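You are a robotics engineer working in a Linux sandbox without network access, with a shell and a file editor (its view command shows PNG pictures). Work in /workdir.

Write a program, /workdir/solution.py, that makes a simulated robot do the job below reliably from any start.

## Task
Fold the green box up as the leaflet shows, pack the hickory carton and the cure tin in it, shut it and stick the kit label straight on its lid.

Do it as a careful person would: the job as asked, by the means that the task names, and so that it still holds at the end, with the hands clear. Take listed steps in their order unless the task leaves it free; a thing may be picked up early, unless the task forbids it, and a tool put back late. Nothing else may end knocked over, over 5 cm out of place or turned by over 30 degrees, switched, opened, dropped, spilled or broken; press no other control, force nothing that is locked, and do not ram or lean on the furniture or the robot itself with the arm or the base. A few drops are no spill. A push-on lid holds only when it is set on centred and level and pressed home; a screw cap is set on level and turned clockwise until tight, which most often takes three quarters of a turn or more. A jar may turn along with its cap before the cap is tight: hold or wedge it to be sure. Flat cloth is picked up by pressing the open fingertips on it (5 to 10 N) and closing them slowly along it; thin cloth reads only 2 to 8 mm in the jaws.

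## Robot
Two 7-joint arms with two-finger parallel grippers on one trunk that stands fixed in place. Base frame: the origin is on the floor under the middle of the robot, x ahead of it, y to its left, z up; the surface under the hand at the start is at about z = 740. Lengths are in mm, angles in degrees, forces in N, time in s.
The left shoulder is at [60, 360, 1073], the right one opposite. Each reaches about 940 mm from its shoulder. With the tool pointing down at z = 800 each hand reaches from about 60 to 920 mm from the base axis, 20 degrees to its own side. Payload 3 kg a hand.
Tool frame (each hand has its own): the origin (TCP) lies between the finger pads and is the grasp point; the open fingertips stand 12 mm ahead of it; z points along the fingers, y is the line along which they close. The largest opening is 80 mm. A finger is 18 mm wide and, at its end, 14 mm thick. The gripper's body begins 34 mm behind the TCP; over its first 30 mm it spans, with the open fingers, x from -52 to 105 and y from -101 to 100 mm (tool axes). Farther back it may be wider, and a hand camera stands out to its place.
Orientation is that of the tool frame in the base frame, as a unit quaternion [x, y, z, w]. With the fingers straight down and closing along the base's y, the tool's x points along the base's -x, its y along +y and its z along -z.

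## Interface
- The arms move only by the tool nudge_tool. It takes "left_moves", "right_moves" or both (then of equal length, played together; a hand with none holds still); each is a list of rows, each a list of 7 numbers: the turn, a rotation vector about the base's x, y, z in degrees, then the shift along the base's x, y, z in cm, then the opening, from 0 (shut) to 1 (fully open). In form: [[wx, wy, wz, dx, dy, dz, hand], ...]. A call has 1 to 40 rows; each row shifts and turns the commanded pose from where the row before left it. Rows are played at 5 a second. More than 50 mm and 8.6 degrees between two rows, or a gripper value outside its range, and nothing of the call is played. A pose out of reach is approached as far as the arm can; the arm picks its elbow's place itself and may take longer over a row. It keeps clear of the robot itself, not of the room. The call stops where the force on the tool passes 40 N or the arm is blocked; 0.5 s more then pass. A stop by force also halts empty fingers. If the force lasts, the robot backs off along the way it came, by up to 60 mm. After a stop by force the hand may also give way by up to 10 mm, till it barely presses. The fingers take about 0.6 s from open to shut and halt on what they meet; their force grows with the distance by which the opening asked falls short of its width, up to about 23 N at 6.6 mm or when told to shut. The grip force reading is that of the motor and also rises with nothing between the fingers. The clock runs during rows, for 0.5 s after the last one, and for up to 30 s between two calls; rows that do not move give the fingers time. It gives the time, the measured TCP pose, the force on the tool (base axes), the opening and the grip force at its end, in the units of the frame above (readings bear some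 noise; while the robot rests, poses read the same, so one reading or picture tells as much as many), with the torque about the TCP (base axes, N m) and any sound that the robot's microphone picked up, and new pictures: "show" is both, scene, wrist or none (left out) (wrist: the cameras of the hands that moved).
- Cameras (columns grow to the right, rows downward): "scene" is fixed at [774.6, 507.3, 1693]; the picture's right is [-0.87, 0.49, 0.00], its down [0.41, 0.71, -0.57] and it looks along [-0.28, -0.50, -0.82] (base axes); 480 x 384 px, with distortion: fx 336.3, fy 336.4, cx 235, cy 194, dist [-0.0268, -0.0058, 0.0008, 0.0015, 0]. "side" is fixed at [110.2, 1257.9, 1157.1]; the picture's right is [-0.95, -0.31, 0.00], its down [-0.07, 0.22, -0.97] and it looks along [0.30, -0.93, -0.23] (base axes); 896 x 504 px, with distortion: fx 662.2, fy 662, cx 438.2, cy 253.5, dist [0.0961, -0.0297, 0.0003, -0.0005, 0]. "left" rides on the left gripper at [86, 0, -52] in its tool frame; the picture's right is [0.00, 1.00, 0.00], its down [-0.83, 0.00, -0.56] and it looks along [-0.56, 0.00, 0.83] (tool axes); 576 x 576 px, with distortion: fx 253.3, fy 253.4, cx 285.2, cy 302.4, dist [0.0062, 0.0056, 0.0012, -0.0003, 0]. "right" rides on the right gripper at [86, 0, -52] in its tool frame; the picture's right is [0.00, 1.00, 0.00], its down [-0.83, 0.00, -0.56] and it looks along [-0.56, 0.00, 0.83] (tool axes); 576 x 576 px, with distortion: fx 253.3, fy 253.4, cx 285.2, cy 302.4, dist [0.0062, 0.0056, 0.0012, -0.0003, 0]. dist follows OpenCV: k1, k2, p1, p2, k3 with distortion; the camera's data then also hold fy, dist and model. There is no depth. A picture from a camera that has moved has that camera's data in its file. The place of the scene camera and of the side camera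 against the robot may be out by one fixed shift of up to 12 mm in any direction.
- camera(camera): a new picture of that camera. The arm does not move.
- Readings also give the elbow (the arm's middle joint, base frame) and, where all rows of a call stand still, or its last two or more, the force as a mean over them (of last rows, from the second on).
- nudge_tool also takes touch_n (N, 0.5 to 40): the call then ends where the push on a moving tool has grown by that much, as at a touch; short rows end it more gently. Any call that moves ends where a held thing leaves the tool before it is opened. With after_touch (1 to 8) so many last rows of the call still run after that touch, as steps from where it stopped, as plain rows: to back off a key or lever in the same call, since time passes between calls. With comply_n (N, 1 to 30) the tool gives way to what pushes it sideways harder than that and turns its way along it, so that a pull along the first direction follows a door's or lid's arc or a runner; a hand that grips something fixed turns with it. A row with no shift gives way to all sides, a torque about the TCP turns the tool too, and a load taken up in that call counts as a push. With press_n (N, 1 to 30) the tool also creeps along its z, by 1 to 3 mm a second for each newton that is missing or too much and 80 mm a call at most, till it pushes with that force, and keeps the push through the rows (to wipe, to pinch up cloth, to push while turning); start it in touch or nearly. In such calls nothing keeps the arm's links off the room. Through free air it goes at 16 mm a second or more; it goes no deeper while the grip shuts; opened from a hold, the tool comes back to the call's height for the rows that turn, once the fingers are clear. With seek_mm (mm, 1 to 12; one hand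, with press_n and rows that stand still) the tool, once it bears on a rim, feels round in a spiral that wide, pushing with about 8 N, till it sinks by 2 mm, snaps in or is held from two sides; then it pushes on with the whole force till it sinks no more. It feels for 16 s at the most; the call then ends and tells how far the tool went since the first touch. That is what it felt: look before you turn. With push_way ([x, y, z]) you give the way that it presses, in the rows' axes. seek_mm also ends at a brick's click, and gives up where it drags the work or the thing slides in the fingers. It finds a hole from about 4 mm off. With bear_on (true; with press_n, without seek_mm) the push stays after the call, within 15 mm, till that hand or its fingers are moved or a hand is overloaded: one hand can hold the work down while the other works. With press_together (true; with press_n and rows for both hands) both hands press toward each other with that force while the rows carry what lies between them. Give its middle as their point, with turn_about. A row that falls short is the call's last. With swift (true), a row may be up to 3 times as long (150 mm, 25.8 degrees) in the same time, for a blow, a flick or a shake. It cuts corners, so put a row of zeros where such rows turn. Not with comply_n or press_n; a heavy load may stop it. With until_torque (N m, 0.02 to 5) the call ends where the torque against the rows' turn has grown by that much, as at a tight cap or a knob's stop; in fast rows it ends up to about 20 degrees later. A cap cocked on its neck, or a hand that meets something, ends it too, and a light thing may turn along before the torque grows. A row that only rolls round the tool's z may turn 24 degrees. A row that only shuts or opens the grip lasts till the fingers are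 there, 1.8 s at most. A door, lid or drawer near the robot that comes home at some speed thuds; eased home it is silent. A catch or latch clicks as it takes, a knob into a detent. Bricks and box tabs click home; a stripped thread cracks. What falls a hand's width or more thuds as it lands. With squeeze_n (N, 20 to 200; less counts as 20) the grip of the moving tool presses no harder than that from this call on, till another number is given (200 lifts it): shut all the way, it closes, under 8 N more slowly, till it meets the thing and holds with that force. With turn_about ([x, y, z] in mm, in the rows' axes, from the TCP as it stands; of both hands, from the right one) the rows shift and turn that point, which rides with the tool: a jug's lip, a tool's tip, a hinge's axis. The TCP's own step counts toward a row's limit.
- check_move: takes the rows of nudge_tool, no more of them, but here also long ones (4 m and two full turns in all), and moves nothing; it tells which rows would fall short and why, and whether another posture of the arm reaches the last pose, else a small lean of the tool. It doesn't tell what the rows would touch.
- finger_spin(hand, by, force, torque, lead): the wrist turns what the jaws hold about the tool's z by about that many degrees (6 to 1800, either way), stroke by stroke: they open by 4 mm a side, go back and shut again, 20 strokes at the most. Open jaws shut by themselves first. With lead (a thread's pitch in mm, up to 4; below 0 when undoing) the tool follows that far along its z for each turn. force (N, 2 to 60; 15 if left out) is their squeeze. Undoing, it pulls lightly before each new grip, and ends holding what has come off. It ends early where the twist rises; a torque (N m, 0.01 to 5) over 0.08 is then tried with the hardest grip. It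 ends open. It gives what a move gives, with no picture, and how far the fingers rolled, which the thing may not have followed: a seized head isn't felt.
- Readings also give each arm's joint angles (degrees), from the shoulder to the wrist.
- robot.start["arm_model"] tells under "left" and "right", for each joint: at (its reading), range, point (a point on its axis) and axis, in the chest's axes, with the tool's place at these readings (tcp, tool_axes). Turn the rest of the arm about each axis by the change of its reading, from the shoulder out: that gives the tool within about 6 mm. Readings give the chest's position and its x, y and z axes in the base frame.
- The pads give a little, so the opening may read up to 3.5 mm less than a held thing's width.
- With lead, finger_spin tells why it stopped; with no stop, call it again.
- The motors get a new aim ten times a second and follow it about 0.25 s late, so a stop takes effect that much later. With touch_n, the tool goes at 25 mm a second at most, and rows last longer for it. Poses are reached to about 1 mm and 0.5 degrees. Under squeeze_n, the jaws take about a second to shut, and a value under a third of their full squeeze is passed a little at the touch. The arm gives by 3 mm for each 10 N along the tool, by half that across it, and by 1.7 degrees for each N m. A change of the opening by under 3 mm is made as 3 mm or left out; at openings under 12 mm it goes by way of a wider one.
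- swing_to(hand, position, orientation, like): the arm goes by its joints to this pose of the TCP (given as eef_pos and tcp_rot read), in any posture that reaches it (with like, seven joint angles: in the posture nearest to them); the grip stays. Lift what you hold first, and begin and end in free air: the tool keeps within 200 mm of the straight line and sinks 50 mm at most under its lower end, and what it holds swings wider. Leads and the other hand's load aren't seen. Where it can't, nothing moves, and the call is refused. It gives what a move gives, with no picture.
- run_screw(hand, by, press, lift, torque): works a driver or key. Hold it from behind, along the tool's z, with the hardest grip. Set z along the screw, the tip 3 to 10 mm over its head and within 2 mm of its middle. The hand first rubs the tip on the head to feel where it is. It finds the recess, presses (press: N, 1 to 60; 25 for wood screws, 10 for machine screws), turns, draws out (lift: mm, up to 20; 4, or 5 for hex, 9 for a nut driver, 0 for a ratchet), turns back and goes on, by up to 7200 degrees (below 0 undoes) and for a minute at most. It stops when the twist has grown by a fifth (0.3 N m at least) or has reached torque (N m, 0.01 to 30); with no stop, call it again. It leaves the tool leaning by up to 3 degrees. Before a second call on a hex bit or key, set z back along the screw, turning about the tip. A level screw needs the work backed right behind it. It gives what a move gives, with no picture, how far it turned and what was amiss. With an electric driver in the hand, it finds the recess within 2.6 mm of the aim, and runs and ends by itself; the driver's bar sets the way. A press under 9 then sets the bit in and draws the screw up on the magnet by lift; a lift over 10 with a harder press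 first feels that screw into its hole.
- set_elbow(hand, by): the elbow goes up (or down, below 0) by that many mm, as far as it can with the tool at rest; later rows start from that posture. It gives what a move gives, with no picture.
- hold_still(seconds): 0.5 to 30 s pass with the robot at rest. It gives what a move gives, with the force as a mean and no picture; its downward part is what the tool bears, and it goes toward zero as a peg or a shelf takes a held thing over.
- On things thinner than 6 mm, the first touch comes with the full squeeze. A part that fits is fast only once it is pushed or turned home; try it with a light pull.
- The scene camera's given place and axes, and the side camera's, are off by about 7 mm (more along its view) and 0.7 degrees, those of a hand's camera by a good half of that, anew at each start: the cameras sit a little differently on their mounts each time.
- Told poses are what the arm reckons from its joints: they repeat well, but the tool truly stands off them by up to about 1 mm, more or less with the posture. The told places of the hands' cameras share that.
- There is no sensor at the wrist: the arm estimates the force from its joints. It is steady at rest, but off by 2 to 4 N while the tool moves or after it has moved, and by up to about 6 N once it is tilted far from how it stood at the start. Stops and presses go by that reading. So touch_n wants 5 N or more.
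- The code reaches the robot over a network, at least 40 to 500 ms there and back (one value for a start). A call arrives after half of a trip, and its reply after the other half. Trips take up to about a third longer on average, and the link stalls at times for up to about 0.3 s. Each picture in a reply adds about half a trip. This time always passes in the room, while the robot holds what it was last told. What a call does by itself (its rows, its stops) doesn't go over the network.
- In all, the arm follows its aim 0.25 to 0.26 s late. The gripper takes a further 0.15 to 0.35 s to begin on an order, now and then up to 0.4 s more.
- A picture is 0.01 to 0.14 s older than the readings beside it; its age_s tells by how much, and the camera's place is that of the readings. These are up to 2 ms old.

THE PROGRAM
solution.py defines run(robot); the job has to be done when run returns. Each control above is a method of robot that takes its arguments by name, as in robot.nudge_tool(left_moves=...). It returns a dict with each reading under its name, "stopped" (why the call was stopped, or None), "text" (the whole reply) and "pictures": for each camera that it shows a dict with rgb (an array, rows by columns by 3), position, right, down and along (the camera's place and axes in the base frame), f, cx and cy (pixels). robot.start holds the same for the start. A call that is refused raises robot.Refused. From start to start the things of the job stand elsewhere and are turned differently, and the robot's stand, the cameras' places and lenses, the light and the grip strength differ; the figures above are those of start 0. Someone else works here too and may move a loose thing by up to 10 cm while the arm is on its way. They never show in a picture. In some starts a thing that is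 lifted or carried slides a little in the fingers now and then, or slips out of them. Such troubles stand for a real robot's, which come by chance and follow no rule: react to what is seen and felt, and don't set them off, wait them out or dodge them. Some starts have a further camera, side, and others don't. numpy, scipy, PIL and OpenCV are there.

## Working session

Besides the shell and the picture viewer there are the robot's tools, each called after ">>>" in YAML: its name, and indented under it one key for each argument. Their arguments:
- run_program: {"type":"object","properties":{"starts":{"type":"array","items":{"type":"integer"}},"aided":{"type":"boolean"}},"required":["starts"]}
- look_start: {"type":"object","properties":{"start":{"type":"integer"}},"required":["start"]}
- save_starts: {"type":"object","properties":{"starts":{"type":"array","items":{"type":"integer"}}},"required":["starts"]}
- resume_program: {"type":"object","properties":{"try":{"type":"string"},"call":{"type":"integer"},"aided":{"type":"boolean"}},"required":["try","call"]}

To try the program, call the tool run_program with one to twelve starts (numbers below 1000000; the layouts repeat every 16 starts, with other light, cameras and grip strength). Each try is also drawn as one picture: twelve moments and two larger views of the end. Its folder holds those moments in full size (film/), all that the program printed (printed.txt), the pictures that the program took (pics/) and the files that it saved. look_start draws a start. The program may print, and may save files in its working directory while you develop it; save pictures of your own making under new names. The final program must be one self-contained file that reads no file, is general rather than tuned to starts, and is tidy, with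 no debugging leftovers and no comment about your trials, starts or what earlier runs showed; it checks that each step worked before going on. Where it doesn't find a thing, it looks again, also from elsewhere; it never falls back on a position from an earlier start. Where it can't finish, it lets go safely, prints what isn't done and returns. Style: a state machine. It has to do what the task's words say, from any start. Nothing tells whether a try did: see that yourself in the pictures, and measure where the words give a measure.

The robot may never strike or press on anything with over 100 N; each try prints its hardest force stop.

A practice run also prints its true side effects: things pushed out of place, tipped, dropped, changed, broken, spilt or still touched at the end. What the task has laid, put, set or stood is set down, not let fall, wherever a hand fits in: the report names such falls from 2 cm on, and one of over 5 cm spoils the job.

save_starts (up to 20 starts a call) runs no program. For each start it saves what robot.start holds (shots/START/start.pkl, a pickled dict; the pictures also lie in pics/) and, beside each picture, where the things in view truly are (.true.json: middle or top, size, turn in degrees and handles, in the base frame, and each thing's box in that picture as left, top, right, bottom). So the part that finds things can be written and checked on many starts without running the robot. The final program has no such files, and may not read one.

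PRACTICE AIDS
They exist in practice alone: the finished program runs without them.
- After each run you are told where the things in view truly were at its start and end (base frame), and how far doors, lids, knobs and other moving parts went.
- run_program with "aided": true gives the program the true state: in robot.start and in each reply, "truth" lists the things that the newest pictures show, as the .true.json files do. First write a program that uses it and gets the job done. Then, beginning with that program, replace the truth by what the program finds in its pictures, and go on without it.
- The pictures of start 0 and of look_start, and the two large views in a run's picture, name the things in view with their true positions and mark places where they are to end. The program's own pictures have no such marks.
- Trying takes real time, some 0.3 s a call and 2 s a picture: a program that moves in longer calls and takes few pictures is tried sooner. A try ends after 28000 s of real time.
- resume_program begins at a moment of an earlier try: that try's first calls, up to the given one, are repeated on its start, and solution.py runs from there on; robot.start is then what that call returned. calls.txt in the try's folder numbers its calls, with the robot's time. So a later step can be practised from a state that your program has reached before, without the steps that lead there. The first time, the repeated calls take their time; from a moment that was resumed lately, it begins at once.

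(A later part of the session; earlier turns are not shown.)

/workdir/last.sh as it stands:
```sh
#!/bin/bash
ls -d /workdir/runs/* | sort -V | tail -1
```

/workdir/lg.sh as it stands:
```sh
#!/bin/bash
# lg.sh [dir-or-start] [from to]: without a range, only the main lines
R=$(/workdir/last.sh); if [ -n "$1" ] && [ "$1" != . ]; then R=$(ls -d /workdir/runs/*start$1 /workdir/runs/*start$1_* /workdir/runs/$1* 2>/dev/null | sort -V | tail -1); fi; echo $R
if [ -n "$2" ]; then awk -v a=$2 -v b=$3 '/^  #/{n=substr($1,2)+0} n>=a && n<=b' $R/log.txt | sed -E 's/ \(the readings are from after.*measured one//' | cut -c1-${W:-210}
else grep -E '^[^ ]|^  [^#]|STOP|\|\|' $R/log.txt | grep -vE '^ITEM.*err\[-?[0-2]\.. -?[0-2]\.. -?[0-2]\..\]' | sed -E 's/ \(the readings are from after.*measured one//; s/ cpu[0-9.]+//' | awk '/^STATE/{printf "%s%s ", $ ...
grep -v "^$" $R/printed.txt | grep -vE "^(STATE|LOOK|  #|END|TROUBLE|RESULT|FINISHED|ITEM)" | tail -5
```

```bash
cd /workdir && grep -E 'fold_front_wall.*STOP|prise_front_wall.*STOP' runs/1[0-2][0-9]_*/log.txt runs/9[0-9]_*/log.txt | sed -E 's/ J\[[^]]*\]\[[^]]*\]//; s/STOP: stopped in row ([0-9]+) \(([a-z]+) hand\): (the force|the held)[^#]*/STOP \1 \2 \3 /' | cut -c1-200; ls runs | tail -60 | tr '\n' ' '; for s in 181 182 183 184 185 188 176; do echo == $s; grep -E 'fold_front_wall:1220' runs/127_start$s/log.txt | tail -3 | cut -c1-150; done; sed -n 50,58p runs/127_start178/calls.txt | cut -c1-300
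```

```text
runs/107_start114/log.txt:  #64 fold_front_wall:1087 t=168 | r[56.9 -122.2 17.9] F[1 -1 -0] g0.0 STOP 5 left the force ## F=17 box[0 13] y3
runs/110_start128/log.txt:  #52 prise_front_wall:1069 t=124 | r[2.7 -153.3 0.7] F[-2 -1 0] g9.0 STOP 4 right the force ##  box[-0 -1] y-0
runs/110_start133/log.txt:  #53 fold_front_wall:1101 t=127 | r[2.2 -80.5 61.1] F[1 -0 1] g0.0 STOP 3 left the force ## F=36 box[6 13] y4
runs/113_start146/log.txt:  #44 prise_front_wall:1103 t=106 | r[1.8 -128.4 37.4] F[-1 1 0] g0.0 STOP 19 left the force ## F=11 box[0 3] y1
runs/118_start163/log.txt:  #56 fold_front_wall:1136 t=128 | r[54.7 -86.9 47.7] F[-1 -3 -1] g0.0 STOP 15 left the force ## F=62 B=3 box[2 9] y2 tilt3
runs/122_start170/log.txt:  #58 fold_front_wall:1207 t=144 | r[54.0 -21.7 36.7] F[-0 -1 1] g0.0 STOP 3 left the force ## F=137 Lfe=-6 Rfe=-6 box[2 11] y2
runs/122_start173/log.txt:  #61 fold_front_wall:1205 t=126 | r[55.8 -102.4 39.3] F[-2 -1 1] g0.0 STOP 4 left the force ## F=56 box[2 5] y1
runs/122_start173/log.txt:  #64 fold_front_wall:1207 t=132 | r[53.8 -24.4 35.6] F[0 -4 5] g0.0 STOP 3 left the force ## F=138 Lfe=-7 Rfe=-7 box[3 9] y2
runs/127_start178/log.txt:  #53 fold_front_wall:1218 t=123 | r[55.2 -63.0 52.4] F[-1 2 -1] g0.0 STOP 12 left the force ## F=61 box[-1 41] y4
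runs/127_start179/log.txt:  #55 fold_front_wall:1218 t=130 | r[53.5 -69.6 52.4] F[3 -1 -2] g0.0 STOP 11 left the force ## F=65 box[-1 29] y3
runs/127_start183/log.txt:  #35 prise_front_wall:1194 t=88 | r[6.1 -121.9 45.8] F[2 1 1] g0.0 STOP 3 left the force ## F=15 box[-0 3] y0
105_start13 106_start13 107_start112 107_start114 107_start117 107_start124 108_start124 109_start0 109_start11 109_start2 109_start5 110_start128 110_start130 110_start133 110_start140 111_start12 112_start12 113_start144 113_start145 113_start146 113_start149 114_start144 115_start144 116_start145 117_start145 118_start163 118_start164 118_start166 118_start167 118_start168 118_start169 119_start1 119_start10 119_start14 119_start15 119_start8 120_start163 121_start163 122_start170 122_start171 122_start172 122_start173 122_start174 122_start175 123_start172 124_start172 125_start172 126_start170 127_start176 127_start177 127_start178 127_start179 127_start180 127_start181 127_start182 127_start183 127_start184 127_start185 127_start188 127_start190 == 181
  #64 fold_front_wall:1220 t=167 | (l F[-2 -2 24]) | r[54.0 -24.5 27.2] F[3 -5 16] g0.0 J[-8 46 30 109 -7 68 27][87 38 -38 131 -44 2 101] ## F=149 Lfe
  #65 fold_front_wall:1220 t=168 | (l F[-2 -2 24]) | r[53.9 -22.6 24.3] F[2 -4 15] g0.0 J[-8 46 30 109 -7 68 27][86 38 -38 130 -43 1 100] ## F=152 Lfe
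  #66 fold_front_wall:1220 t=170 | (l F[-2 -2 24]) | r[53.8 -22.2 23.5] F[3 -5 19] g0.0 J[-8 46 30 109 -7 68 27][86 38 -37 130 -43 2 100] ## F=154 Lfe
== 182
  #68 fold_front_wall:1220 t=163 | (l F[-3 -5 24]) | r[54.8 -19.6 24.2] F[4 -8 14] g0.0 J[2 53 19 88 -2 79 22][76 44 -32 121 -15 2 68] ## F=151 Lfe=-4
  #69 fold_front_wall:1220 t=164 | (l F[-3 -5 24]) | r[54.7 -18.7 22.6] F[3 -7 16] g0.0 J[2 53 19 88 -2 79 22][75 44 -31 121 -15 2 67] ## F=153 Lfe=-5
  #70 fold_front_wall:1220 t=165 | (l F[-3 -5 24]) | r[54.7 -18.4 22.1] F[4 -9 22] g0.0 J[2 53 19 88 -2 79 22][75 44 -31 120 -15 2 67] ## F=154 Lfe=-5
== 183
  #48 fold_front_wall:1220 t=116 | (l F[0 -4 24]) | r[54.2 -20.4 24.6] F[4 -5 14] g0.0 J[-4 49 25 98 -6 74 23][77 40 -32 124 -40 4 95] ## F=150 Lfe=-3
  #49 fold_front_wall:1220 t=118 | (l F[1 -3 24]) | r[54.3 -19.2 22.7] F[5 -3 17] g0.0 J[-4 49 25 98 -6 74 23][76 40 -31 123 -40 4 94] ## F=153 Lfe=-5
  #50 fold_front_wall:1220 t=119 | (l F[1 -4 24]) | r[54.2 -19.0 22.2] F[6 -4 22] g0.0 J[-4 49 25 98 -6 74 23][76 40 -31 123 -40 5 94] ## F=154 Lfe=-5
== 184
  #68 fold_front_wall:1220 t=172 | (l F[-0 -3 24]) | r[53.1 -21.0 24.7] F[2 -6 14] g0.0 J[14 55 4 80 6 84 12][56 40 -15 114 -56 13 102] ## F=151 Lfe=-
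  #69 fold_front_wall:1220 t=173 | (l F[-0 -2 24]) | r[53.1 -20.1 23.0] F[3 -6 17] g0.0 J[14 55 4 80 6 84 12][55 40 -14 113 -55 13 101] ## F=153 Lfe=-
  #70 fold_front_wall:1220 t=174 | (l F[-1 -4 27]) | r[53.1 -20.0 22.6] F[3 -7 21] g0.0 J[14 56 4 80 6 84 12][55 40 -14 113 -55 14 100] ## F=154 Lfe=-
== 185
  #58 fold_front_wall:1220 t=154 | (l F[-4 -3 24]) | r[53.3 -22.6 24.3] F[3 -5 15] g0.0 J[0 49 21 98 -2 74 22][81 41 -35 126 -28 2 84] ## F=152 Lfe=-4
  #59 fold_front_wall:1220 t=155 | (l F[-4 -3 24]) | r[53.1 -21.9 23.3] F[1 -6 17] g0.0 J[0 49 21 98 -2 74 22][80 41 -34 126 -28 2 83] ## F=154 Lfe=-5
  #60 fold_front_wall:1220 t=156 | (l F[-3 -3 24]) | r[53.0 -21.7 22.8] F[3 -7 23] g0.0 J[0 49 21 98 -2 74 22][80 41 -34 126 -28 2 83] ## F=154 Lfe=-5
== 188
  #81 fold_front_wall:1220 t=192 | (l F[-1 -7 25]) | r[54.7 -21.4 26.8] F[3 -7 13] g0.0 J[11 61 6 70 7 88 16][69 47 -29 114 -9 4 59] ## F=149 Lfe=-35 
  #82 fold_front_wall:1220 t=192 | (l F[-1 -7 24]) | r[54.6 -19.5 23.8] F[2 -6 15] g0.0 J[11 61 6 70 7 88 16][68 47 -28 113 -9 4 58] ## F=153 Lfe=-51 
  #83 fold_front_wall:1220 t=193 | (l F[-1 -7 24]) | r[54.6 -19.3 23.3] F[3 -8 19] g0.0 J[11 61 6 70 7 88 16][68 47 -28 113 -9 5 58] ## F=154 Lfe=-54 
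== 176
  #77 fold_front_wall:1220 t=180 | (l F[1 -2 24]) | r[53.9 -26.3 26.6] F[5 -10 14] g0.0 J[21 41 -1 108 14 70 11][86 38 -37 130 -40 4 100] ## F=148 Lfe
  #78 fold_front_wall:1220 t=181 | (l F[1 -1 24]) | r[53.9 -24.4 23.5] F[3 -7 14] g0.0 J[21 41 -1 108 14 70 11][86 38 -36 130 -40 3 100] ## F=152 Lfe=
  #79 fold_front_wall:1220 t=182 | (l F[1 -1 24]) | r[54.2 -24.0 22.8] F[3 -9 19] g0.0 J[21 41 -1 108 14 70 11][85 38 -36 130 -40 3 99] ## F=153 Lfe=-
50 116.5 s nudge_tool
51 118.1 s nudge_tool
52 119.7 s nudge_tool
53 122.6 s nudge_tool
54 124.5 s nudge_tool
55 126.1 s nudge_tool
56 127.3 s nudge_tool
57 128.3 s nudge_tool
58 129.4 s nudge_toolgrep: runs/9[0-9]_*/log.txt: No such file or directory
```

```bash
cd /workdir && cat dev/dry.py | head -150; ls; ls dev tmp | head -100
```

```text
"""dry run from a saved survey: ideal robot with min-norm joint tracking; vision replaced by what the job expects"""
import sys, os, pickle, numpy as np, glob, zlib, base64, linecache, re
sys.path.insert(0, '/workdir/dev'); from stub import Stub; import kin
os.chdir('/workdir/tmp'); G = {}
SRC = ''.join(open('/workdir/src/'+f).read() for f in sorted(os.listdir('/workdir/src'))); LINES = SRC.split('\n')
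exec(compile(SRC, 'sol', 'exec'), G); globals().update(G)
np.set_printoptions(precision=0, suppress=True, linewidth=250, formatter={'float': lambda x: '%.0f' % x})
k = int(sys.argv[1]); f = [f for f in sorted(glob.glob('/workdir/runs/*/state00[1-9].bin')) if int(re.search(r'start(\d+)', f)[1]) % 16 == k][-1]
d = pickle.loads(zlib.decompress(base64.b64decode(open(f).read()))); r = Stub(k); job = Job(r); N = {i.name: i for i in ITEMS}
job.box = Box(d['box']); job.label = Label(d['label'][:3], d['label'][3]); job.room = Room.__new__(Room); job.room.distance = d['room'].astype(float)
job.lies = {N[n]: Lie(*l) for n, l in d['lies'].items()}; job.edge = d['edge']
def snap(self, paths, step=45):
    self.arms.both({s: p+[STILL]*2 for s, p in paths.items()}, step=45, angle=8.4); return []
Job.snap = snap; Job.label_on_lid = lambda self: self.visits[self.press_label] > 0
G['follow_box'] = lambda *a, **k: 1; G['fit_edges'] = lambda *a, **k: sys._getframe(1).f_code.co_name != 'stick_label' and sys._getframe(2).f_code.co_name != 'stick_label' or sys._getframe(1).f_code.co_name == 'face_label'; PK = []; G['lies_in_box'] = lambda item, *a: job.visits[job.pack] > 1+ITEMS.index(item)
G['find_item'] = lambda item, views, *a, **k: job.lies[item] if len(a) < 2 else None
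if os.path.exists('/workdir/dev/dry_x.py'): exec(open('/workdir/dev/dry_x.py').read())
Arms.force = lambda self, side: vec(0, 0, 0) if 'idle =' in LINES[sys._getframe(1).f_lineno-1] else vec(0, -8, 0)
def stack():
    f = sys._getframe(2); names = []
    while f: names.append(f.f_code.co_name); f = f.f_back
    return [n for n in names if n not in ('both', '_play', 'pin_floor', 'one', 'sided', 'press', 'snap', 'nudge_tool', 'play', 'drive', 'g', '<module>', 'run')]
def hook(s, l, rr, kw):
    names = stack(); s.r['text'] = 'click' if 'seat_side_wall' in names and 'press_n' in kw else ''
    if 'ease_in' in names or 'place_blank' in names: s.r['stopped'] = None
    if 'pick' in names and s.r['left_finger_gap'] < 70: s.r['left_finger_gap'] += 4.5
    for h, m in (('left', l), ('right', rr)):
        if m and 'pinch' in names: s.r[h+'_finger_gap'] = 3
        s.r[h+'_joint angles'] = list(Q[h][0])
NEAR = {}; Q = {h: kin.track(h, np.array(r.start[h+'_eef_pos']), Rotation.from_quat(r.start[h+'_tcp_rot']), np.array(r.start[h+'_joint angles'])) for h in HAND.values()}
def rowhook(old, l, rr):
    n = stack(); name = n[0]+('<'+n[1] if n[0] in ('hold_down', 'pinch', 'unpinch', 'look', 'pinch_front_wall', 'hold_by_tuck', 'carry_box', 'press_on_lid') else '')
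    P = {h: [np.array(old[h+'_eef_pos']), Rotation.from_quat(old[h+'_tcp_rot']), old[h+'_finger_gap']] for h in ('left', 'right')}
    e = NEAR.setdefault(name, dict(hands=999, arm=999, joint=99, j='', j3=0, err=0, j6=99, fast=0, feed=999, room=999))
    for i in range(len(l or rr)):
        for h, m in (('left', l), ('right', rr)):
            if not m: continue
            P[h] = [P[h][0]+10*np.array(m[i][3:6]), Rotation.from_rotvec(m[i][:3], degrees=True)*P[h][1], 80*m[i][6]]
            if any(m[i][:6]):
                q0 = Q[h][0]; Q[h] = q, err, mar, _ = kin.track(h, P[h][0], P[h][1], Q[h][0], 6); e['err'] = max(e['err'], err)
                if q[5] < e['j6']: e['j6'] = q[5]; e['j6h'] = h[0]
                e['fast'] = max(e['fast'], np.abs(q-q0).max())
                if os.environ.get('TRACE') and os.environ['TRACE'] in name and i % 3 == 0: print(name, r.n, h[0], P[h][0], q, '%.0f' % err)
                if mar.min() < e['joint']: e['joint'] = mar.min(); e['j'] = '%s j%d' % (h[0], mar.argmin()+1)
                if abs(q[2]) > abs(e['j3']): e['j3'] = q[2]; e['q'] = h[0]+str(q)
        T = [(p+R.apply([0, 0, 12]), R, g) for p, R, g in P.values()]
        for side, t in zip(SIDES, T):
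            if t[0][2] > 740+330: continue
            for part, C in kin.hand(t[2]).items():
                W = t[1].apply(C[::3])+t[0]-[0, 0, 740]; L = local(job.label.pose, W)
                dist = min(np.linalg.norm(np.maximum(np.maximum(lo-L, L-hi), 0), axis=1).min() for lo, hi in ((FEEDER.min(0), FEEDER.max(0)), (vec(-38, -57, 70), vec(38, 0, 77))))
                if dist < e['feed'] and 'peel' not in name and 'peel_label' not in n: e['feed'] = dist; e['fp'] = HAND[side][0]+' '+part
        e['arm'] = min(e['arm'], kin.bodydist(T[0], Q['right'][3]), kin.bodydist(T[1], Q['left'][3]))
        if 'hands' in sys.argv and np.linalg.norm(T[0][0]-T[1][0]) < 260 and i % 2 == 0: e['hands'] = min(e['hands'], kin.handhand(*T)[0])
def swing_to(hand, position, orientation, like):
    q = np.array(like)
    for _ in range(6): q[0] += q[2]-like[2]; q[2] = like[2]; Q[hand] = kin.track(hand, np.array(position), Rotation.from_quat(orientation), q, 30); q = Q[hand][0].copy()
    r.r = dict(r.r); r.r[hand+'_joint angles'] = list(q); r.swings += 1; return r.r
def check_move(**kw):
    (key, rows), = kw.items(); h = key[:-6]; p, R, q = np.array(r.r[h+'_eef_pos']), Rotation.from_quat(r.r[h+'_tcp_rot']), Q[h][0]
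    for w in rows:
        for _ in range(10): p = p+np.array(w[3:6]); R = Rotation.from_rotvec(np.array(w[:3])/10, degrees=True)*R; q, err, mar, _ = kin.track(h, p, R, q, 10)
        if err > 3: return {'text': ''}
    return {'text': 'every row is in reach'}
r.rowhook = rowhook; r.hook = hook; r.swing_to = swing_to; r.check_move = check_move; r.swings = 0
for n, f in list(vars(Job).items()):
    if callable(f) and (f.__doc__ or 'A')[0].islower() and not n.startswith('_'):
        def g(self, f=f, n=n):
            if 'v' in sys.argv: print(n, r.n, '%.0f' % r.r['time_s'], self.box.pose, [l.pose for l in self.lies.values()] if n == 'clear_table' else '')
            return f(self)
        g.__name__ = n; g.__doc__ = f.__doc__; setattr(Job, n, g)
G['print'] = lambda *a: 'clearly' in a[0] or print(*a); job.run(job.clear_table); print('layout', k, 'calls', r.n, 'rows', r.rows, 'swings', r.swings, 'time %.0f' % r.r['time_s'])
for n, e in NEAR.items():
    if e['feed'] < 35: print('  %-30s FEEDER %.0f %s' % (n, e['feed'], e['fp']))
    if 'f' in sys.argv: continue
    if e['hands'] < 15 or e['arm'] < 105 or e['joint'] < 5 or abs(e['j3']) > 60 or e['err'] > 3 or e['j6'] < 9: print('  %-30s hands %3.0f arm %3.0f margin %.0f %s err %.0f j6 %.0f%s fast %.0f %s' % (n, e['hands'], e['arm'], e['joint'], e['j'], e['err'], e['j6'], e.get('j6h'), e['fast'], e['q'] if abs(e['j3']) > 60 else ''))
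__pycache__
dev
last.sh
lg.sh
mk.sh
pics
runs
shots
sm.sh
solution.py
src
start0
tmp
dev:
dbg.py
dry.py
e1.py
e10.py
e11.py
e12.py
e13.py
e14.py
e15.py
e16.py
e17.py
e18.py
e2.py
e3.py
e4.py
e5.py
e6.py
e7.py
e8.py
e9.py
ed.py
flip.sh
hl.py
hyp.py
k2.py
kin.py
lib.py
lk.py
mkstate.py
mont.py
off.py
part.py
rect.py
s1.py
s2.py
s3.py
s4.py
st.py
stub.py
sv.py
truth.py
undef.py
x.py
x1.py
x2.py
x3.py
x_check.py
x_lay.py
x_let.py
x_peel.py
x_peel2.py
x_shut.py
x_spike.py
x_survey.py

tmp:
a.png
avg.npy
b.png
c12.py
c16.py
d0.txt
d1.txt
ed1.py
geom.py
k1.py
k10.py
k11.py
k12.py
k2.py
k3.py
k4.py
k5.py
k6.py
k7.py
k8.py
k9.py
meet.txt
mos.py
p.py
pad.py
pl.py
scenes.png
survey.pkl
t.py
t1.py
t2.py
t3.py
x.py
```

```bash
cd /workdir && for r in 127_start176 127_start181; do W=200 ./lg.sh $r 316 324 | head -14; done; python3 dev/dry.py 0 2>&1 | tail -20
```

```text
/workdir/runs/127_start176
  #316 face_label:1941 t=761 | r[439.3 -760.6 340.9] F[2 -1 1] g80.1 ## Lw=90 box[501 19] y-71 label[393.0 -383.0 75.0] y-61.0 t0
  #317 face_label:1942 t=764 | l[440.4 -0.3 279.9] F[1 -1 -1] g80.1 ## F=89 lid=91 tk=88 Lw=90 RT=82 RI=97 Rw=90 box[501 19] y-71 label[393.0 -383.0 75.0] y-61.0 t0
  #318 snap:1595 t=766 | l[-11.9 26.6 213.7] F[3 -0 -1] g80.1 J[58 71 24 23 -23 89 3][-39 -0 -8 116 0 65 -137] || left hand out of reach, approached as far as the arm can: row 9 (row 9: the arm is str
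TROUBLE stick_label out of reach
stick_label: out of reach
  #319 let_go:1585 t=769 | l[408.9 -356.8 230.2] F[1 -2 -0] g80.1 J[58 68 24 25 -22 89 3][-39 -0 -8 116 0 65 -137] || left hand out of reach, approached as far as the arm can: row 5 (row 5: the arm is
letting go: out of reach
STATE stick_label #319 t=769
  #320 snap:1595 t=774 | l[-249.6 20.9 360.7] F[1 1 -1] g80.1 | r[249.8 20.2 361.2] F[-1 -2 2] g80.1 ## Lw=90 RT=82 RI=97 Rw=90 box[-0 1] y19
LOOK #320 q=0.83 [500 19 -72] cpu0.1 err[-0.9 0.2 -0.8] F=90 B=90 lid=93 tk=90 RT=90(82) RI=90(97)
FIT label_on_lid 0.10 [502.6 -2.1 -70.1 68.0]
  #321 face_label:1941 t=778 | r[440.3 -760.6 340.1] F[-1 -0 1] g80.1 ## Lw=90 box[501 19] y-71 label[393.0 -383.0 75.0] y-61.0 t0
  #322 face_label:1942 t=780 | l[440.0 -0.4 280.3] F[-0 -3 -0] g80.1 ## F=89 lid=91 tk=88 Lw=90 RT=82 RI=97 Rw=90 box[501 19] y-71 label[393.0 -383.0 75.0] y-61.0 t0
/workdir/runs/127_start181
  #316 shut_lid:1449 t=851 | r[260.1 59.7 220.6] F[1 -1 -0] g79.9 ## F=89 lid=88 tk=92 Lw=91 RT=88 Rw=94 box[-1 -2] y-0
  #317 shut_lid:1450 t=853 | l[0.1 -52.4 57.3] F[-5 -2 14] g70.2 ## F=89 lid=91 tk=88 Lw=91 RT=88 Rw=94 box[-1 -2] y-0
  #318 shut_lid:1451 t=856 | l[-61.0 -76.0 194.1] F[-1 0 -2] g69.8 ## F=89 B=91 lid=91 tk=88 Lw=91 RT=88 box[-1 -2] y-0
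STATE shut #318 t=856
  #319 snap:1595 t=860 | l[-250.1 20.1 359.9] F[-0 -0 -2] g79.9 | r[249.6 20.6 359.7] F[1 -0 0] g79.9 ## Lw=91 RT=88 Rw=94 box[-0 -2] y20
LOOK #319 q=0.93 [500 20 -70] cpu0.6 err[0.9 -0.8 -0.4] F=90 B=90 lid=90 tk=90
STATE stick_label #319 t=860
FIT label_on_lid 0.09 [502.2 -1.8 -68.7 68.0]
  #320 face_label:1941 t=865 | r[440.0 -759.4 340.8] F[-1 -1 1] g79.9 ## Lw=91 box[499 21] y-70 label[367.0 -332.0 75.0] y-78.0 t0
  #321 face_label:1942 t=867 | l[439.8 -0.2 280.4] F[1 4 0] g79.9 ## F=89 lid=91 tk=88 Lw=91 RT=88 Rw=94 box[499 21] y-70 label[367.0 -332.0 75.0] y-78.0 t0
  #322 snap:1595 t=870 | l[29.9 0.2 204.2] F[-1 1 -1] g79.9 ## RT=88 Rw=94 box[-317 201] y8
FIT face_label 1.00 [367.9 -332.7 -78.0 76.0]
  #323 peel_label:1478 t=873 | l[-0.2 -29.2 99.3] F[-1 -1 -1] g79.9 ## F=89 tk=88 RT=88 Rw=94 box[-319 202] y8 label[-0.9 -0.7 75.0] y-0.0 t0
  carry_box<bring_box            hands 999 arm 161 margin 16 l j4 err 0 j6 5r fast 4 
  unpinch<leave_front_wall       hands 999 arm 137 margin 2 l j4 err 1 j6 10l fast 8 
  fold_back_wall                 hands 999 arm 201 margin 8 l j4 err 1 j6 7r fast 8 
  hold_down<fold_back_wall       hands 999 arm 316 margin 27 r j4 err 0 j6 3r fast 7 
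  pinch_front_wall<fold_ears     hands 999 arm 356 margin 10 l j4 err 1 j6 4r fast 8 
  fold_back_ear                  hands 999 arm 105 margin 27 l j4 err 1 j6 5r fast 13 
  fold_front_ear                 hands 999 arm  87 margin 7 l j4 err 1 j6 7l fast 13 
  pinch_front_wall<raise_sides   hands 999 arm 361 margin 11 l j4 err 0 j6 7l fast 9 
  raise_side_flap                hands 999 arm  79 margin 16 l j4 err 1 j6 8l fast 12 
  curl_side_flap                 hands 999 arm  98 margin 21 l j4 err 1 j6 12r fast 7 
  seat_side_wall                 hands 999 arm  68 margin 23 l j4 err 1 j6 12l fast 8 
  leave_side_wall                hands 999 arm  85 margin 19 l j4 err 1 j6 15l fast 5 
  look<fold_tuck                 hands 999 arm 282 margin 5 l j4 err 0 j6 23l fast 14 
  shut_lid                       hands 999 arm  89 margin 24 r j7 err 1 j6 28l fast 12 
  face_label                     hands 999 arm 301 margin -10 l j4 err 64 j6 55l fast 36 
  peel_label                     hands 999 arm 301 margin -21 l j4 err 285 j6 80l fast 15 
  offer_label                    hands 999 arm 307 margin 9 l j4 err 29 j6 38l fast 30 
  held_label                     hands 999 arm  93 margin 15 r j4 err 0 j6 52r fast 18 
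  lay_label                      hands 999 arm  76 margin 13 l j4 err 0 j6 20l fast 14 
  press_on_lid<lay_label         hands 999 arm  80 margin 43 r j4 err 1 j6 78r fast 8 
```

```bash
cd /workdir && cat src/c_vision.py
```

```text
# ---------------------------------------------------------------- pictures

def hand_hulls(gap):
    """Convex parts of a hand, in tool axes from the middle of the fingertips."""
    hulls = [block((-31, 31), (-101, 101), (-112, -45)), block((-52, -31), (-17, 17), (-112, -54)),
             block((-50, 50), (-50, 50), (-290, -112)), block((80, 106), (-14, 14), (-80, -50)),
             block((31, 86), (-7, 7), (-100, -75))]
    for side in (-1, 1):
        inner = side * gap / 2
        hulls.append(block((-9, 9), (inner, inner + side * 14), (-20, 0)))
        hulls.append(np.vstack([block((-9, 9), (inner, inner + side * 15), [-18]),
                                block((-11, 11), (inner, inner + side * 28), [-46])]))
    return hulls


class View:
    """One picture of a hand camera. mount is that camera's turn and shift from its told place."""

    def __init__(self, arms, side, mount):
        shot = arms.reading["pictures"][HAND[side]]
        self.side, self.mount = side, mount
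        self.told_eye = vec(*shot["position"]) - Z * TABLE_Z
        self.told_axes = np.array([shot["right"], shot["down"], shot["along"]]).T
        self.focal = vec(shot["f"], shot.get("fy", shot["f"]))
        self.centre = vec(shot["cx"], shot["cy"])
        self.distortion = shot.get("dist", [0] * 5)
        rgb = cv2.GaussianBlur(np.asarray(shot["rgb"], np.float32), (0, 0), 0.7)
        self.size = rgb.shape[:2]
        self.hidden = self._robot_mask(arms)
        self.rgb, self.table_light = self._balanced(rgb)
        red, green, blue = np.moveaxis(self.rgb, 2, 0)
        self.light = self.rgb.mean(axis=2)
        self.greenness = green - (red + blue) / 2
        self.green = (green - np.maximum(red, blue) > 3 + 0.12 * green) & ~self.hidden

    def _robot_mask(self, arms):
        hulls = []
        for side in SIDES:
            tip, turn, gap = arms.on_table(side)
            parts = [turn.apply(hull) + tip for hull in hand_hulls(gap)]
            if side == self.side:
                hulls += parts[-4:]
            else:
                wrist, elbow = tip - turn.apply(Z) * 230, vec(*arms.reading[HAND[side] + "_elbow"]) - Z * TABLE_Z
                cube = block(*[(-65, 65)] * 3)
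                hulls += parts + [cube + spot for spot in np.linspace(wrist, elbow, 6)]
        mask = cv2.dilate(self.paint(hulls), np.ones((15, 15), np.uint8)) > 0
        mask[int(self.centre[1] + 0.8 * self.focal[1]):] = True
        return mask

    def _balanced(self, rgb):
        """The picture with its colour cast taken out, so that the table is grey, and how light that is."""
        pixels = rgb[::4, ::4][~self.hidden[::4, ::4]]
        top = pixels.max(axis=1)
        grey = pixels[(np.ptp(pixels, axis=1) < 0.2 * top) & (top > 60) & (top < 245)]
        if len(grey) < 200:
            return rgb, 200.0
        cast = np.median(grey / grey.mean(axis=1, keepdims=True), axis=0).astype(np.float32)
        return rgb / cast, float(np.percentile(grey.mean(axis=1), 60))

    @property
    def eye(self):
        return self.told_eye + self.told_axes @ self.mount[3:]

    def project(self, points, limit=1.9):
        """Pixels of table points; those too far off the axis give NaN."""
        axes = self.told_axes @ Rotation.from_rotvec(self.mount[:3], degrees=True).as_matrix()
        seen = (points - self.eye) @ axes
        x, y = np.moveaxis(seen[..., :2] / np.maximum(seen[..., 2:], 1e-3), -1, 0)
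        square = np.minimum(x * x + y * y, 4.0)
        k1, k2, p1, p2, k3 = self.distortion
        gain = 1 + square * (k1 + square * (k2 + square * k3))
        gain = np.where((seen[..., 2] > 5) & (np.hypot(x, y) < limit), gain, np.nan)
        bent = np.stack([x * gain + 2 * p1 * x * y + p2 * (square + 2 * x * x),
                         y * gain + 2 * p2 * x * y + p1 * (square + 2 * y * y)], axis=-1)
        return bent * self.focal + self.centre

    def over_table(self, edge):
        """The pixels that do not look past the table's near edge."""
        spots = (np.dstack(np.meshgrid(*map(np.arange, self.size[::-1]))) - self.centre) / self.focal
        rays = np.dstack([spots, np.ones(self.size)]) @ self.told_axes.T
        return (rays[..., 2] < 0) & ((edge + 8 - self.eye[0]) * rays[..., 2] > -self.eye[2] * rays[..., 0])

    def outline(self, points, outs, tangents):
        """Pixels of outline points, and the outline's outward normals in the picture."""
        pixels = self.project(points)
        normals = unit(self.project(points + tangents) - pixels)[:, ::-1] * vec(1, -1)
        return pixels, normals * np.sign(np.sum(normals * (self.project(points + outs) - pixels), axis=1))[:, None]

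    def paint(self, hulls, shrink=1):
        """A mask of convex bodies, at 1/shrink of the picture's size."""
        mask = np.zeros((self.size[0] // shrink, self.size[1] // shrink), np.uint8)
        pixels = (self.project(np.vstack(hulls), limit=8) + 0.5) / shrink - 0.5
        for part in np.split(pixels, np.cumsum([len(hull) for hull in hulls])[:-1]):
            part = part[np.isfinite(part[:, 0])]
            if len(part) > 2:
                cv2.fillConvexPoly(mask, cv2.convexHull((part * 16).astype(np.int32)), 1, shift=4)
        return mask

    def sample(self, image, pixels):
        """Values of an image at pixels; NaN outside the picture and behind the robot."""
        spots = np.nan_to_num(pixels, nan=-9).astype(np.float32)
        known = np.where(self.hidden, np.nan, image).astype(np.float32)
        return cv2.remap(known, spots, None, cv2.INTER_LINEAR, borderValue=np.nan)


class Plan:
    """A grid over the table, on which pictures are laid out as seen from above."""

    CELL = 4.0
    xs, ys = np.arange(100, 1100, CELL), np.arange(-800, 900, CELL)

    @classmethod
    def grid(cls, height):
        return np.stack(np.meshgrid(cls.xs, cls.ys, [float(height)], indexing="ij"), axis=-1)[:, :, 0]

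    @classmethod
    def layers(cls, views, feature, height):
        return np.array([view.sample(feature(view), view.project(cls.grid(height))) for view in views])

    @classmethod
    def votes(cls, views, feature, height):
        """From -1 where no view shows the feature to 1 where all do; 0 where none sees the spot."""
        layers = 2 * cls.layers(views, feature, height) - 1
        return (np.nansum(layers, axis=0) / np.maximum(np.isfinite(layers).sum(axis=0), 1)).astype(np.float32)

    @classmethod
    def stencil(cls, hulls, yaw, radius):
        size = int(radius / cls.CELL)
        mask = np.zeros((2 * size + 1, 2 * size + 1), np.uint8)
        for hull in hulls:
            cells = rot(Z, yaw).apply(hull)[:, 1::-1] / cls.CELL + size
            cv2.fillConvexPoly(mask, cv2.convexHull((cells * 16).astype(np.int32)), 1, shift=4)
        return mask.astype(np.float32)

    @classmethod
    def cover(cls, hulls):
        """The cells under convex bodies."""
        mask = np.zeros((len(cls.xs), len(cls.ys)), np.uint8)
        for hull in hulls:
            cells = (hull[:, 1::-1] - (cls.ys[0], cls.xs[0])) / cls.CELL
            cv2.fillConvexPoly(mask, cv2.convexHull((cells * 16).astype(np.int32)), 1, shift=4)
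        return mask > 0

    @classmethod
    def best_pose(cls, score, yaws):
        """The pose with the highest value among the maps score(yaw), and that value."""
        best = (-np.inf, None)
        for yaw in yaws:
            values = score(yaw)
            i, j = np.unravel_index(np.argmax(values), values.shape)
            if values[i, j] > best[0]:
                best = (values[i, j], vec(cls.xs[i], cls.ys[j], yaw))
        return best[::-1]


def correlate(image, stencil):
    return cv2.filter2D(image, -1, stencil, borderType=cv2.BORDER_CONSTANT)


# ---------------------------------------------------------------- fitting shapes to pictures

def edge_offsets(view, image, pixels, normals, reach, falling):
    """How far out along each normal the best edge lies, and how steep it is.

    Where falling is set, only a fall of the image's value toward the outside counts.
    """
    steps = np.arange(-reach - 1, reach + 1.1, 0.5)
    line = pixels[:, None] + normals[:, None] * steps[:, None]
    beside = normals[:, None, ::-1] * vec(1.5, -1.5)
    profile = np.mean([view.sample(image, line + k * beside) for k in (-1, 0, 1)], axis=0)
    fall = (profile[:, :-2] - profile[:, 2:])
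    fall = np.where(falling[:, None], fall, np.abs(fall))
    seen = np.isfinite(fall).all(axis=1)
    fall = np.nan_to_num(fall)
    peak = 1 + np.argmax((fall * (1 - 0.5 * (steps[1:-1] / reach) ** 2))[:, 1:-1], axis=1)
    before, top, after = (fall[np.arange(len(fall)), peak + k] for k in (-1, 0, 1))
    fine = np.clip((after - before) / np.maximum(2 * (2 * top - before - after), 1e-3), -1, 1)
    return steps[peak + 1] + 0.5 * fine, np.where(seen, top, np.nan)


def find_edges(shape, view, reach):
    """Match the shape's outline to a view: chosen points, their normals, targets and weights."""
    points, outs, tangents = shape.rims(view.eye)
    pixels, normals = view.outline(points, outs, tangents)
    image, clear, faint = shape.contrast(view, points, outs, tangents)
    chosen = np.flatnonzero((clear | faint) & np.isfinite(normals[:, 0]))
    if len(chosen) == 0:
        return chosen, np.zeros((0, 2)), np.zeros((0, 2)), np.zeros(0)
    pixels, normals, clear = pixels[chosen], normals[chosen], clear[chosen]
    offsets, steepness = edge_offsets(view, image, pixels, normals, reach, clear)
    weights = np.clip(steepness / 3 - 0.5, 0, 1) * np.where(clear, 1, 0.4)
    seen = np.isfinite(weights)
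    return chosen[seen], normals[seen], (pixels + normals * offsets[:, None])[seen], weights[seen]


def fit_edges(shape, views, spread, reaches=(8, 5, 3, 3), mounts=(), least=12):
    """Move the shape's outline onto the edges in the views; spread is how unsure its state is.

    The camera mounts that are given are fitted along. Returns the share of edge points that agree,
    or 0 where fewer than least of them show.
    """
    free = np.flatnonzero(spread)
    knobs = [(shape.state, k) for k in free] + [(mount, k) for mount in mounts for k in range(6)]
    doubt = np.r_[spread[free], np.tile([0.5, 0.5, 0.5, 4, 4, 4], len(mounts))]
    prior = np.r_[shape.state[free], np.zeros(6 * len(mounts))]

    def misses(matches):
        return np.concatenate([np.sum(normals * (view.project(shape.rims(view.eye)[0][chosen]) - targets), axis=1)
                               for view, (chosen, normals, targets, _) in zip(views, matches)])

    for reach in reaches:
        matches = [find_edges(shape, view, reach) for view in views]
        weights = np.concatenate([match[3] for match in matches])
        miss = np.nan_to_num(misses(matches))
        if len(miss) < least:
            return 0.0
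        slopes = []
        for values, k in knobs:
            values[k] += 0.1
            slopes.append(np.nan_to_num(misses(matches) - miss) / 0.1)
            values[k] -= 0.1
        slopes, change = np.array(slopes).T, np.zeros(len(knobs))
        drift = prior - [values[k] for values, k in knobs]
        for scale in np.geomspace(reach / 2, max(0.7, reach / 6), 6):
            trust = weights / (1 + ((miss + slopes @ change) / scale) ** 2) ** 2
            change = np.linalg.solve(slopes.T @ (slopes * trust[:, None]) + np.diag(4 / doubt ** 2),
                                     4 * drift / doubt ** 2 - slopes.T @ (trust * miss))
        for (values, k), delta in zip(knobs, change):
            values[k] += delta
    return float(np.mean((np.abs(miss + slopes @ change) < 1.5) & (weights > 0.1)))


def mismatch_with(views, feature, shrink=3):
    """A function that tells how badly convex bodies cover a feature: 0 is best, 1 is worst."""
    def small(mask):
        return cv2.resize(mask.astype(np.float32), None, fx=1 / shrink, fy=1 / shrink, interpolation=cv2.INTER_AREA)

    wanted = [(small(feature(view) & ~view.hidden), small(~view.hidden)) for view in views]

    def mismatch(hulls):
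        shared = either = 1e-6
        for view, (mask, known) in zip(views, wanted):
            painted = view.paint(hulls, shrink) * known
            shared += np.minimum(painted, mask).sum()
            either += np.maximum(painted, mask).sum()
        return 1 - shared / either

    return mismatch


def descend(cost, state, steps, rounds=4):
    """Lower cost() by changing state in place, one entry at a time, in steps that shrink."""
    best = cost()
    for scale in 0.5 ** np.arange(rounds):
        for _ in range(4):
            before = best
            for k in np.flatnonzero(steps):
                for step in (steps[k] * scale, -steps[k] * scale):
                    while True:
                        state[k] += step
                        value = cost()
                        if value > best - 1e-5:
                            state[k] -= step
                            break
                        best = value
            if best == before:
                break
    return best


def find_blank(views):
    """The flat blank, searched for all over the table; None if it is not there."""
    votes = Plan.votes(views, lambda view: view.green, CARD)
    hulls = Box.flat(TABLE).hulls()
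    pose, score = Plan.best_pose(lambda yaw: correlate(votes, Plan.stencil(hulls, yaw, 340)), range(-180, 180, 4))
    return Box.flat(pose) if score > 0.5 * Plan.stencil(hulls, 0, 340).sum() else None


def edge_support(box, views, crease):
    """How much steeper the pictures are along a panel's outline than beside it."""
    total = 0.0
    for view in views:
        points, outs, tangents = box.rims(view.eye)
        own = RIM_OWNER == SLOT[crease]
        points, outs, tangents = points[own], outs[own], tangents[own]
        image, clear, faint = box.contrast(view, points, outs, tangents)
        pixels, normals = view.outline(points, outs, tangents)
        shows = (clear | faint) & np.isfinite(normals[:, 0])
        if shows.any():
            steepness = edge_offsets(view, image, pixels[shows], normals[shows], 1, clear[shows])[1]
            total += np.nansum(np.clip(steepness / 5, 0, 1) - 0.5)
    return total


def follow_box(box, views, worked):
    """Bring the box up to date from the views. Returns the share of its outline that they confirm.

    The box holds what the last move should have made of it. The creases in worked may stand at any
    angle, and the move may also have failed and left all as it was last seen.
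    """
    mismatch = mismatch_with(views, lambda view: view.green)
    loose = np.array([crease not in box.firm for crease in SLOT])
    spread = np.r_[10, 10, 5, 5.0 * loose]

    def cost():
        return mismatch(box.hulls())

    def scan(crease, step):
        costs = {}
        for angle in np.arange(-42 * (crease == "lid" or crease[0] == "front ear"), 111, step):
            box[crease] = angle
            costs[angle] = cost() - 5e-4 * edge_support(box, views, crease) * (step < 5)
        box[crease] = min(costs, key=costs.get)

    def settle():
        descend(cost, box.state, (16, 16, 6), 3)
        for crease in worked:
            scan(crease, 6)
        descend(cost, box.state, np.r_[4, 4, 2, 4.0 * loose * [crease in LARGE_CREASES for crease in SLOT]], 2)
        fit_edges(box, views, spread, (6, 4))
        for crease in worked:
            if crease not in LARGE_CREASES:
                scan(crease, 3)
        return fit_edges(box, views, spread, (4, 3, 3))

    expected = box.state.copy()
    agreement = settle()
    if agreement < 0.55:
        box.state[:] = expected
        costs = {}
        for offset in block(range(-120, 121, 40), range(-120, 121, 40), range(-45, 46, 15)):
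            box.state[:3] = expected[:3] + offset
            costs[tuple(box.pose)] = cost()
        box.state[:3] = min(costs, key=costs.get)
        agreement = settle()
    if worked:
        done, merit = box.state.copy(), agreement - cost()
        box.state[3:] = np.where(loose, box.last_seen[3:], 90)
        if (undone := settle()) - cost() > merit + 0.03:
            agreement = undone
        else:
            box.state[:] = done
    if agreement > 0.5:
        box.last_seen = box.state.copy()
    else:
        box.state[:] = expected
    return agreement


def is_bare_table(view):
    slope = np.hypot(*np.gradient(np.log(cv2.GaussianBlur(view.light, (0, 0), 1.2) + 10)))
    smooth = cv2.dilate(slope, np.ones((3, 3), np.uint8)) < 0.035
    return smooth & (np.ptp(view.rgb, axis=2) < 6 + 0.1 * view.light) & (view.light > 0.42 * view.table_light)


def find_table_edge(views):
    """The x of the table's near edge."""
    votes = Plan.votes(views, lambda view: is_bare_table(view) | view.green, 0)
    profile = votes[:, np.abs(Plan.ys - 100) < 450].mean(axis=1)
    rise = np.convolve(profile, np.r_[np.ones(12), -np.ones(12)], "same")
    return float(Plan.xs[12 + np.argmax(rise[12:len(rise) // 2])]) - Plan.CELL


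def find_label(views, edge):
    """The label on its dark feeder, on the right of the table and within reach; None if it is not there."""
    def stencil(yaw):
        label = Plan.stencil([slab(LABEL_WIDTH - 8, LABEL_LENGTH - 8, 0, 0)], yaw, 120)
        rest = Plan.stencil([FEEDER], yaw, 120) * (1 - Plan.stencil([slab(LABEL_WIDTH, LABEL_LENGTH, 0, 0)], yaw, 120))
        return (rest / rest.sum() - label / label.sum()) / 2

    votes = Plan.votes(views, lambda view: (view.light < 0.6 * view.table_light) & ~view.green, FEEDER_HEIGHT)
    votes[Plan.xs < edge] = -1
    grid = Plan.grid(0)
    possible = (grid[..., 1] < -60) & (from_shoulder(RIGHT, grid) < 860)
    for _ in range(3):
        pose, score = Plan.best_pose(lambda yaw: correlate(votes, stencil(yaw)) * possible, range(-180, 180, 5))
        label = Label(pose, FEEDER_HEIGHT)
        if score > 0.5 and fit_edges(label, views, vec(8, 8, 5, 2), (6, 4, 3, 3), least=45) > 0.8:
            return label
        possible &= ~Plan.cover([placed(pose, slab(100, 100, 0, 0))])
    return None


def find_item(item, views, edge, base=0.0):
    """How the item lies on the table, flat or on its side; None if it is not seen."""
    def stencil(size, yaw):
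        top = Plan.stencil([slab(size[0], size[1], 0, 0)], yaw, 110)
        ring = Plan.stencil([slab(size[0] + 44, size[1] + 44, 0, 0)], yaw, 110) - top
        return (top / top.sum() - ring / ring.sum()) / 2

    length, width, height = item.size
    coloured, found = {view: item.colour(view) & view.over_table(edge) for view in views}, []
    for size in ((length, width, height), (length, height, width)):
        votes = Plan.votes(views, coloured.get, base + size[2])
        pose, score = Plan.best_pose(lambda yaw: correlate(votes, stencil(size, yaw)), range(-90, 90, 10))
        if score < 0.45:
            continue
        near = [placed(pose, slab(size[0] + 50, size[1] + 50, base, base + 60))]
        mismatch = mismatch_with(views, lambda view: solid(coloured[view]) & (view.paint(near) > 0), 1)
        shape = slab(size[0], size[1], base, base + size[2])
        found.append((descend(lambda: mismatch([placed(pose, shape)]), pose, (3, 3, 4), 3), Lie(pose, size)))
    worst, lie = min(found, key=lambda entry: entry[0], default=(1, None))
    return lie if worst < 0.4 else None


def lies_in_box(item, views, pose):
    """Whether the item shows in the open box at this pose, and nowhere on or beside its walls."""
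    inside = near = 0
    for view in views:
        coloured = ndimage.binary_opening(item.colour(view) & view.over_table(pose[0] - 80) & ~view.hidden)
        inside += (coloured * view.paint([placed(pose, slab(2 * WALL_U, 2 * HALF_V, 0, 56))])).sum()
        near += (coloured * view.paint([placed(pose, slab(2 * WALL_U + 30, 2 * HALF_V + 30, 0, 100))])).sum()
    return inside > max(400, 0.9 * near)


def solid(mask):
    """The mask with the print on a thing filled in."""
    return ndimage.binary_fill_holes(cv2.morphologyEx(mask.astype(np.uint8), cv2.MORPH_CLOSE, np.ones((5, 5), np.uint8)))


class Room:
    """How far each spot is from the nearest thing that stands up from the table, or from what was not seen."""

    def __init__(self, views, edge, low_things, tall_things):
        bare = (np.nan_to_num(Plan.layers(views, is_bare_table, 0)) > 0.9).any(axis=0)
        bare |= ndimage.binary_dilation(Plan.cover(low_things), iterations=5)
        bare[Plan.xs < edge + 20] = True
        taken = ndimage.binary_opening(~bare, np.ones((2, 2))) | Plan.cover(tall_things)
        self.distance = (ndimage.distance_transform_edt(~taken) - ndimage.distance_transform_edt(taken)) * Plan.CELL

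    def clearance(self, points):
        cells = (points[..., :2] - (Plan.xs[0], Plan.ys[0])) / Plan.CELL
        return ndimage.map_coordinates(self.distance, np.moveaxis(cells, -1, 0), order=1, mode="nearest")
```

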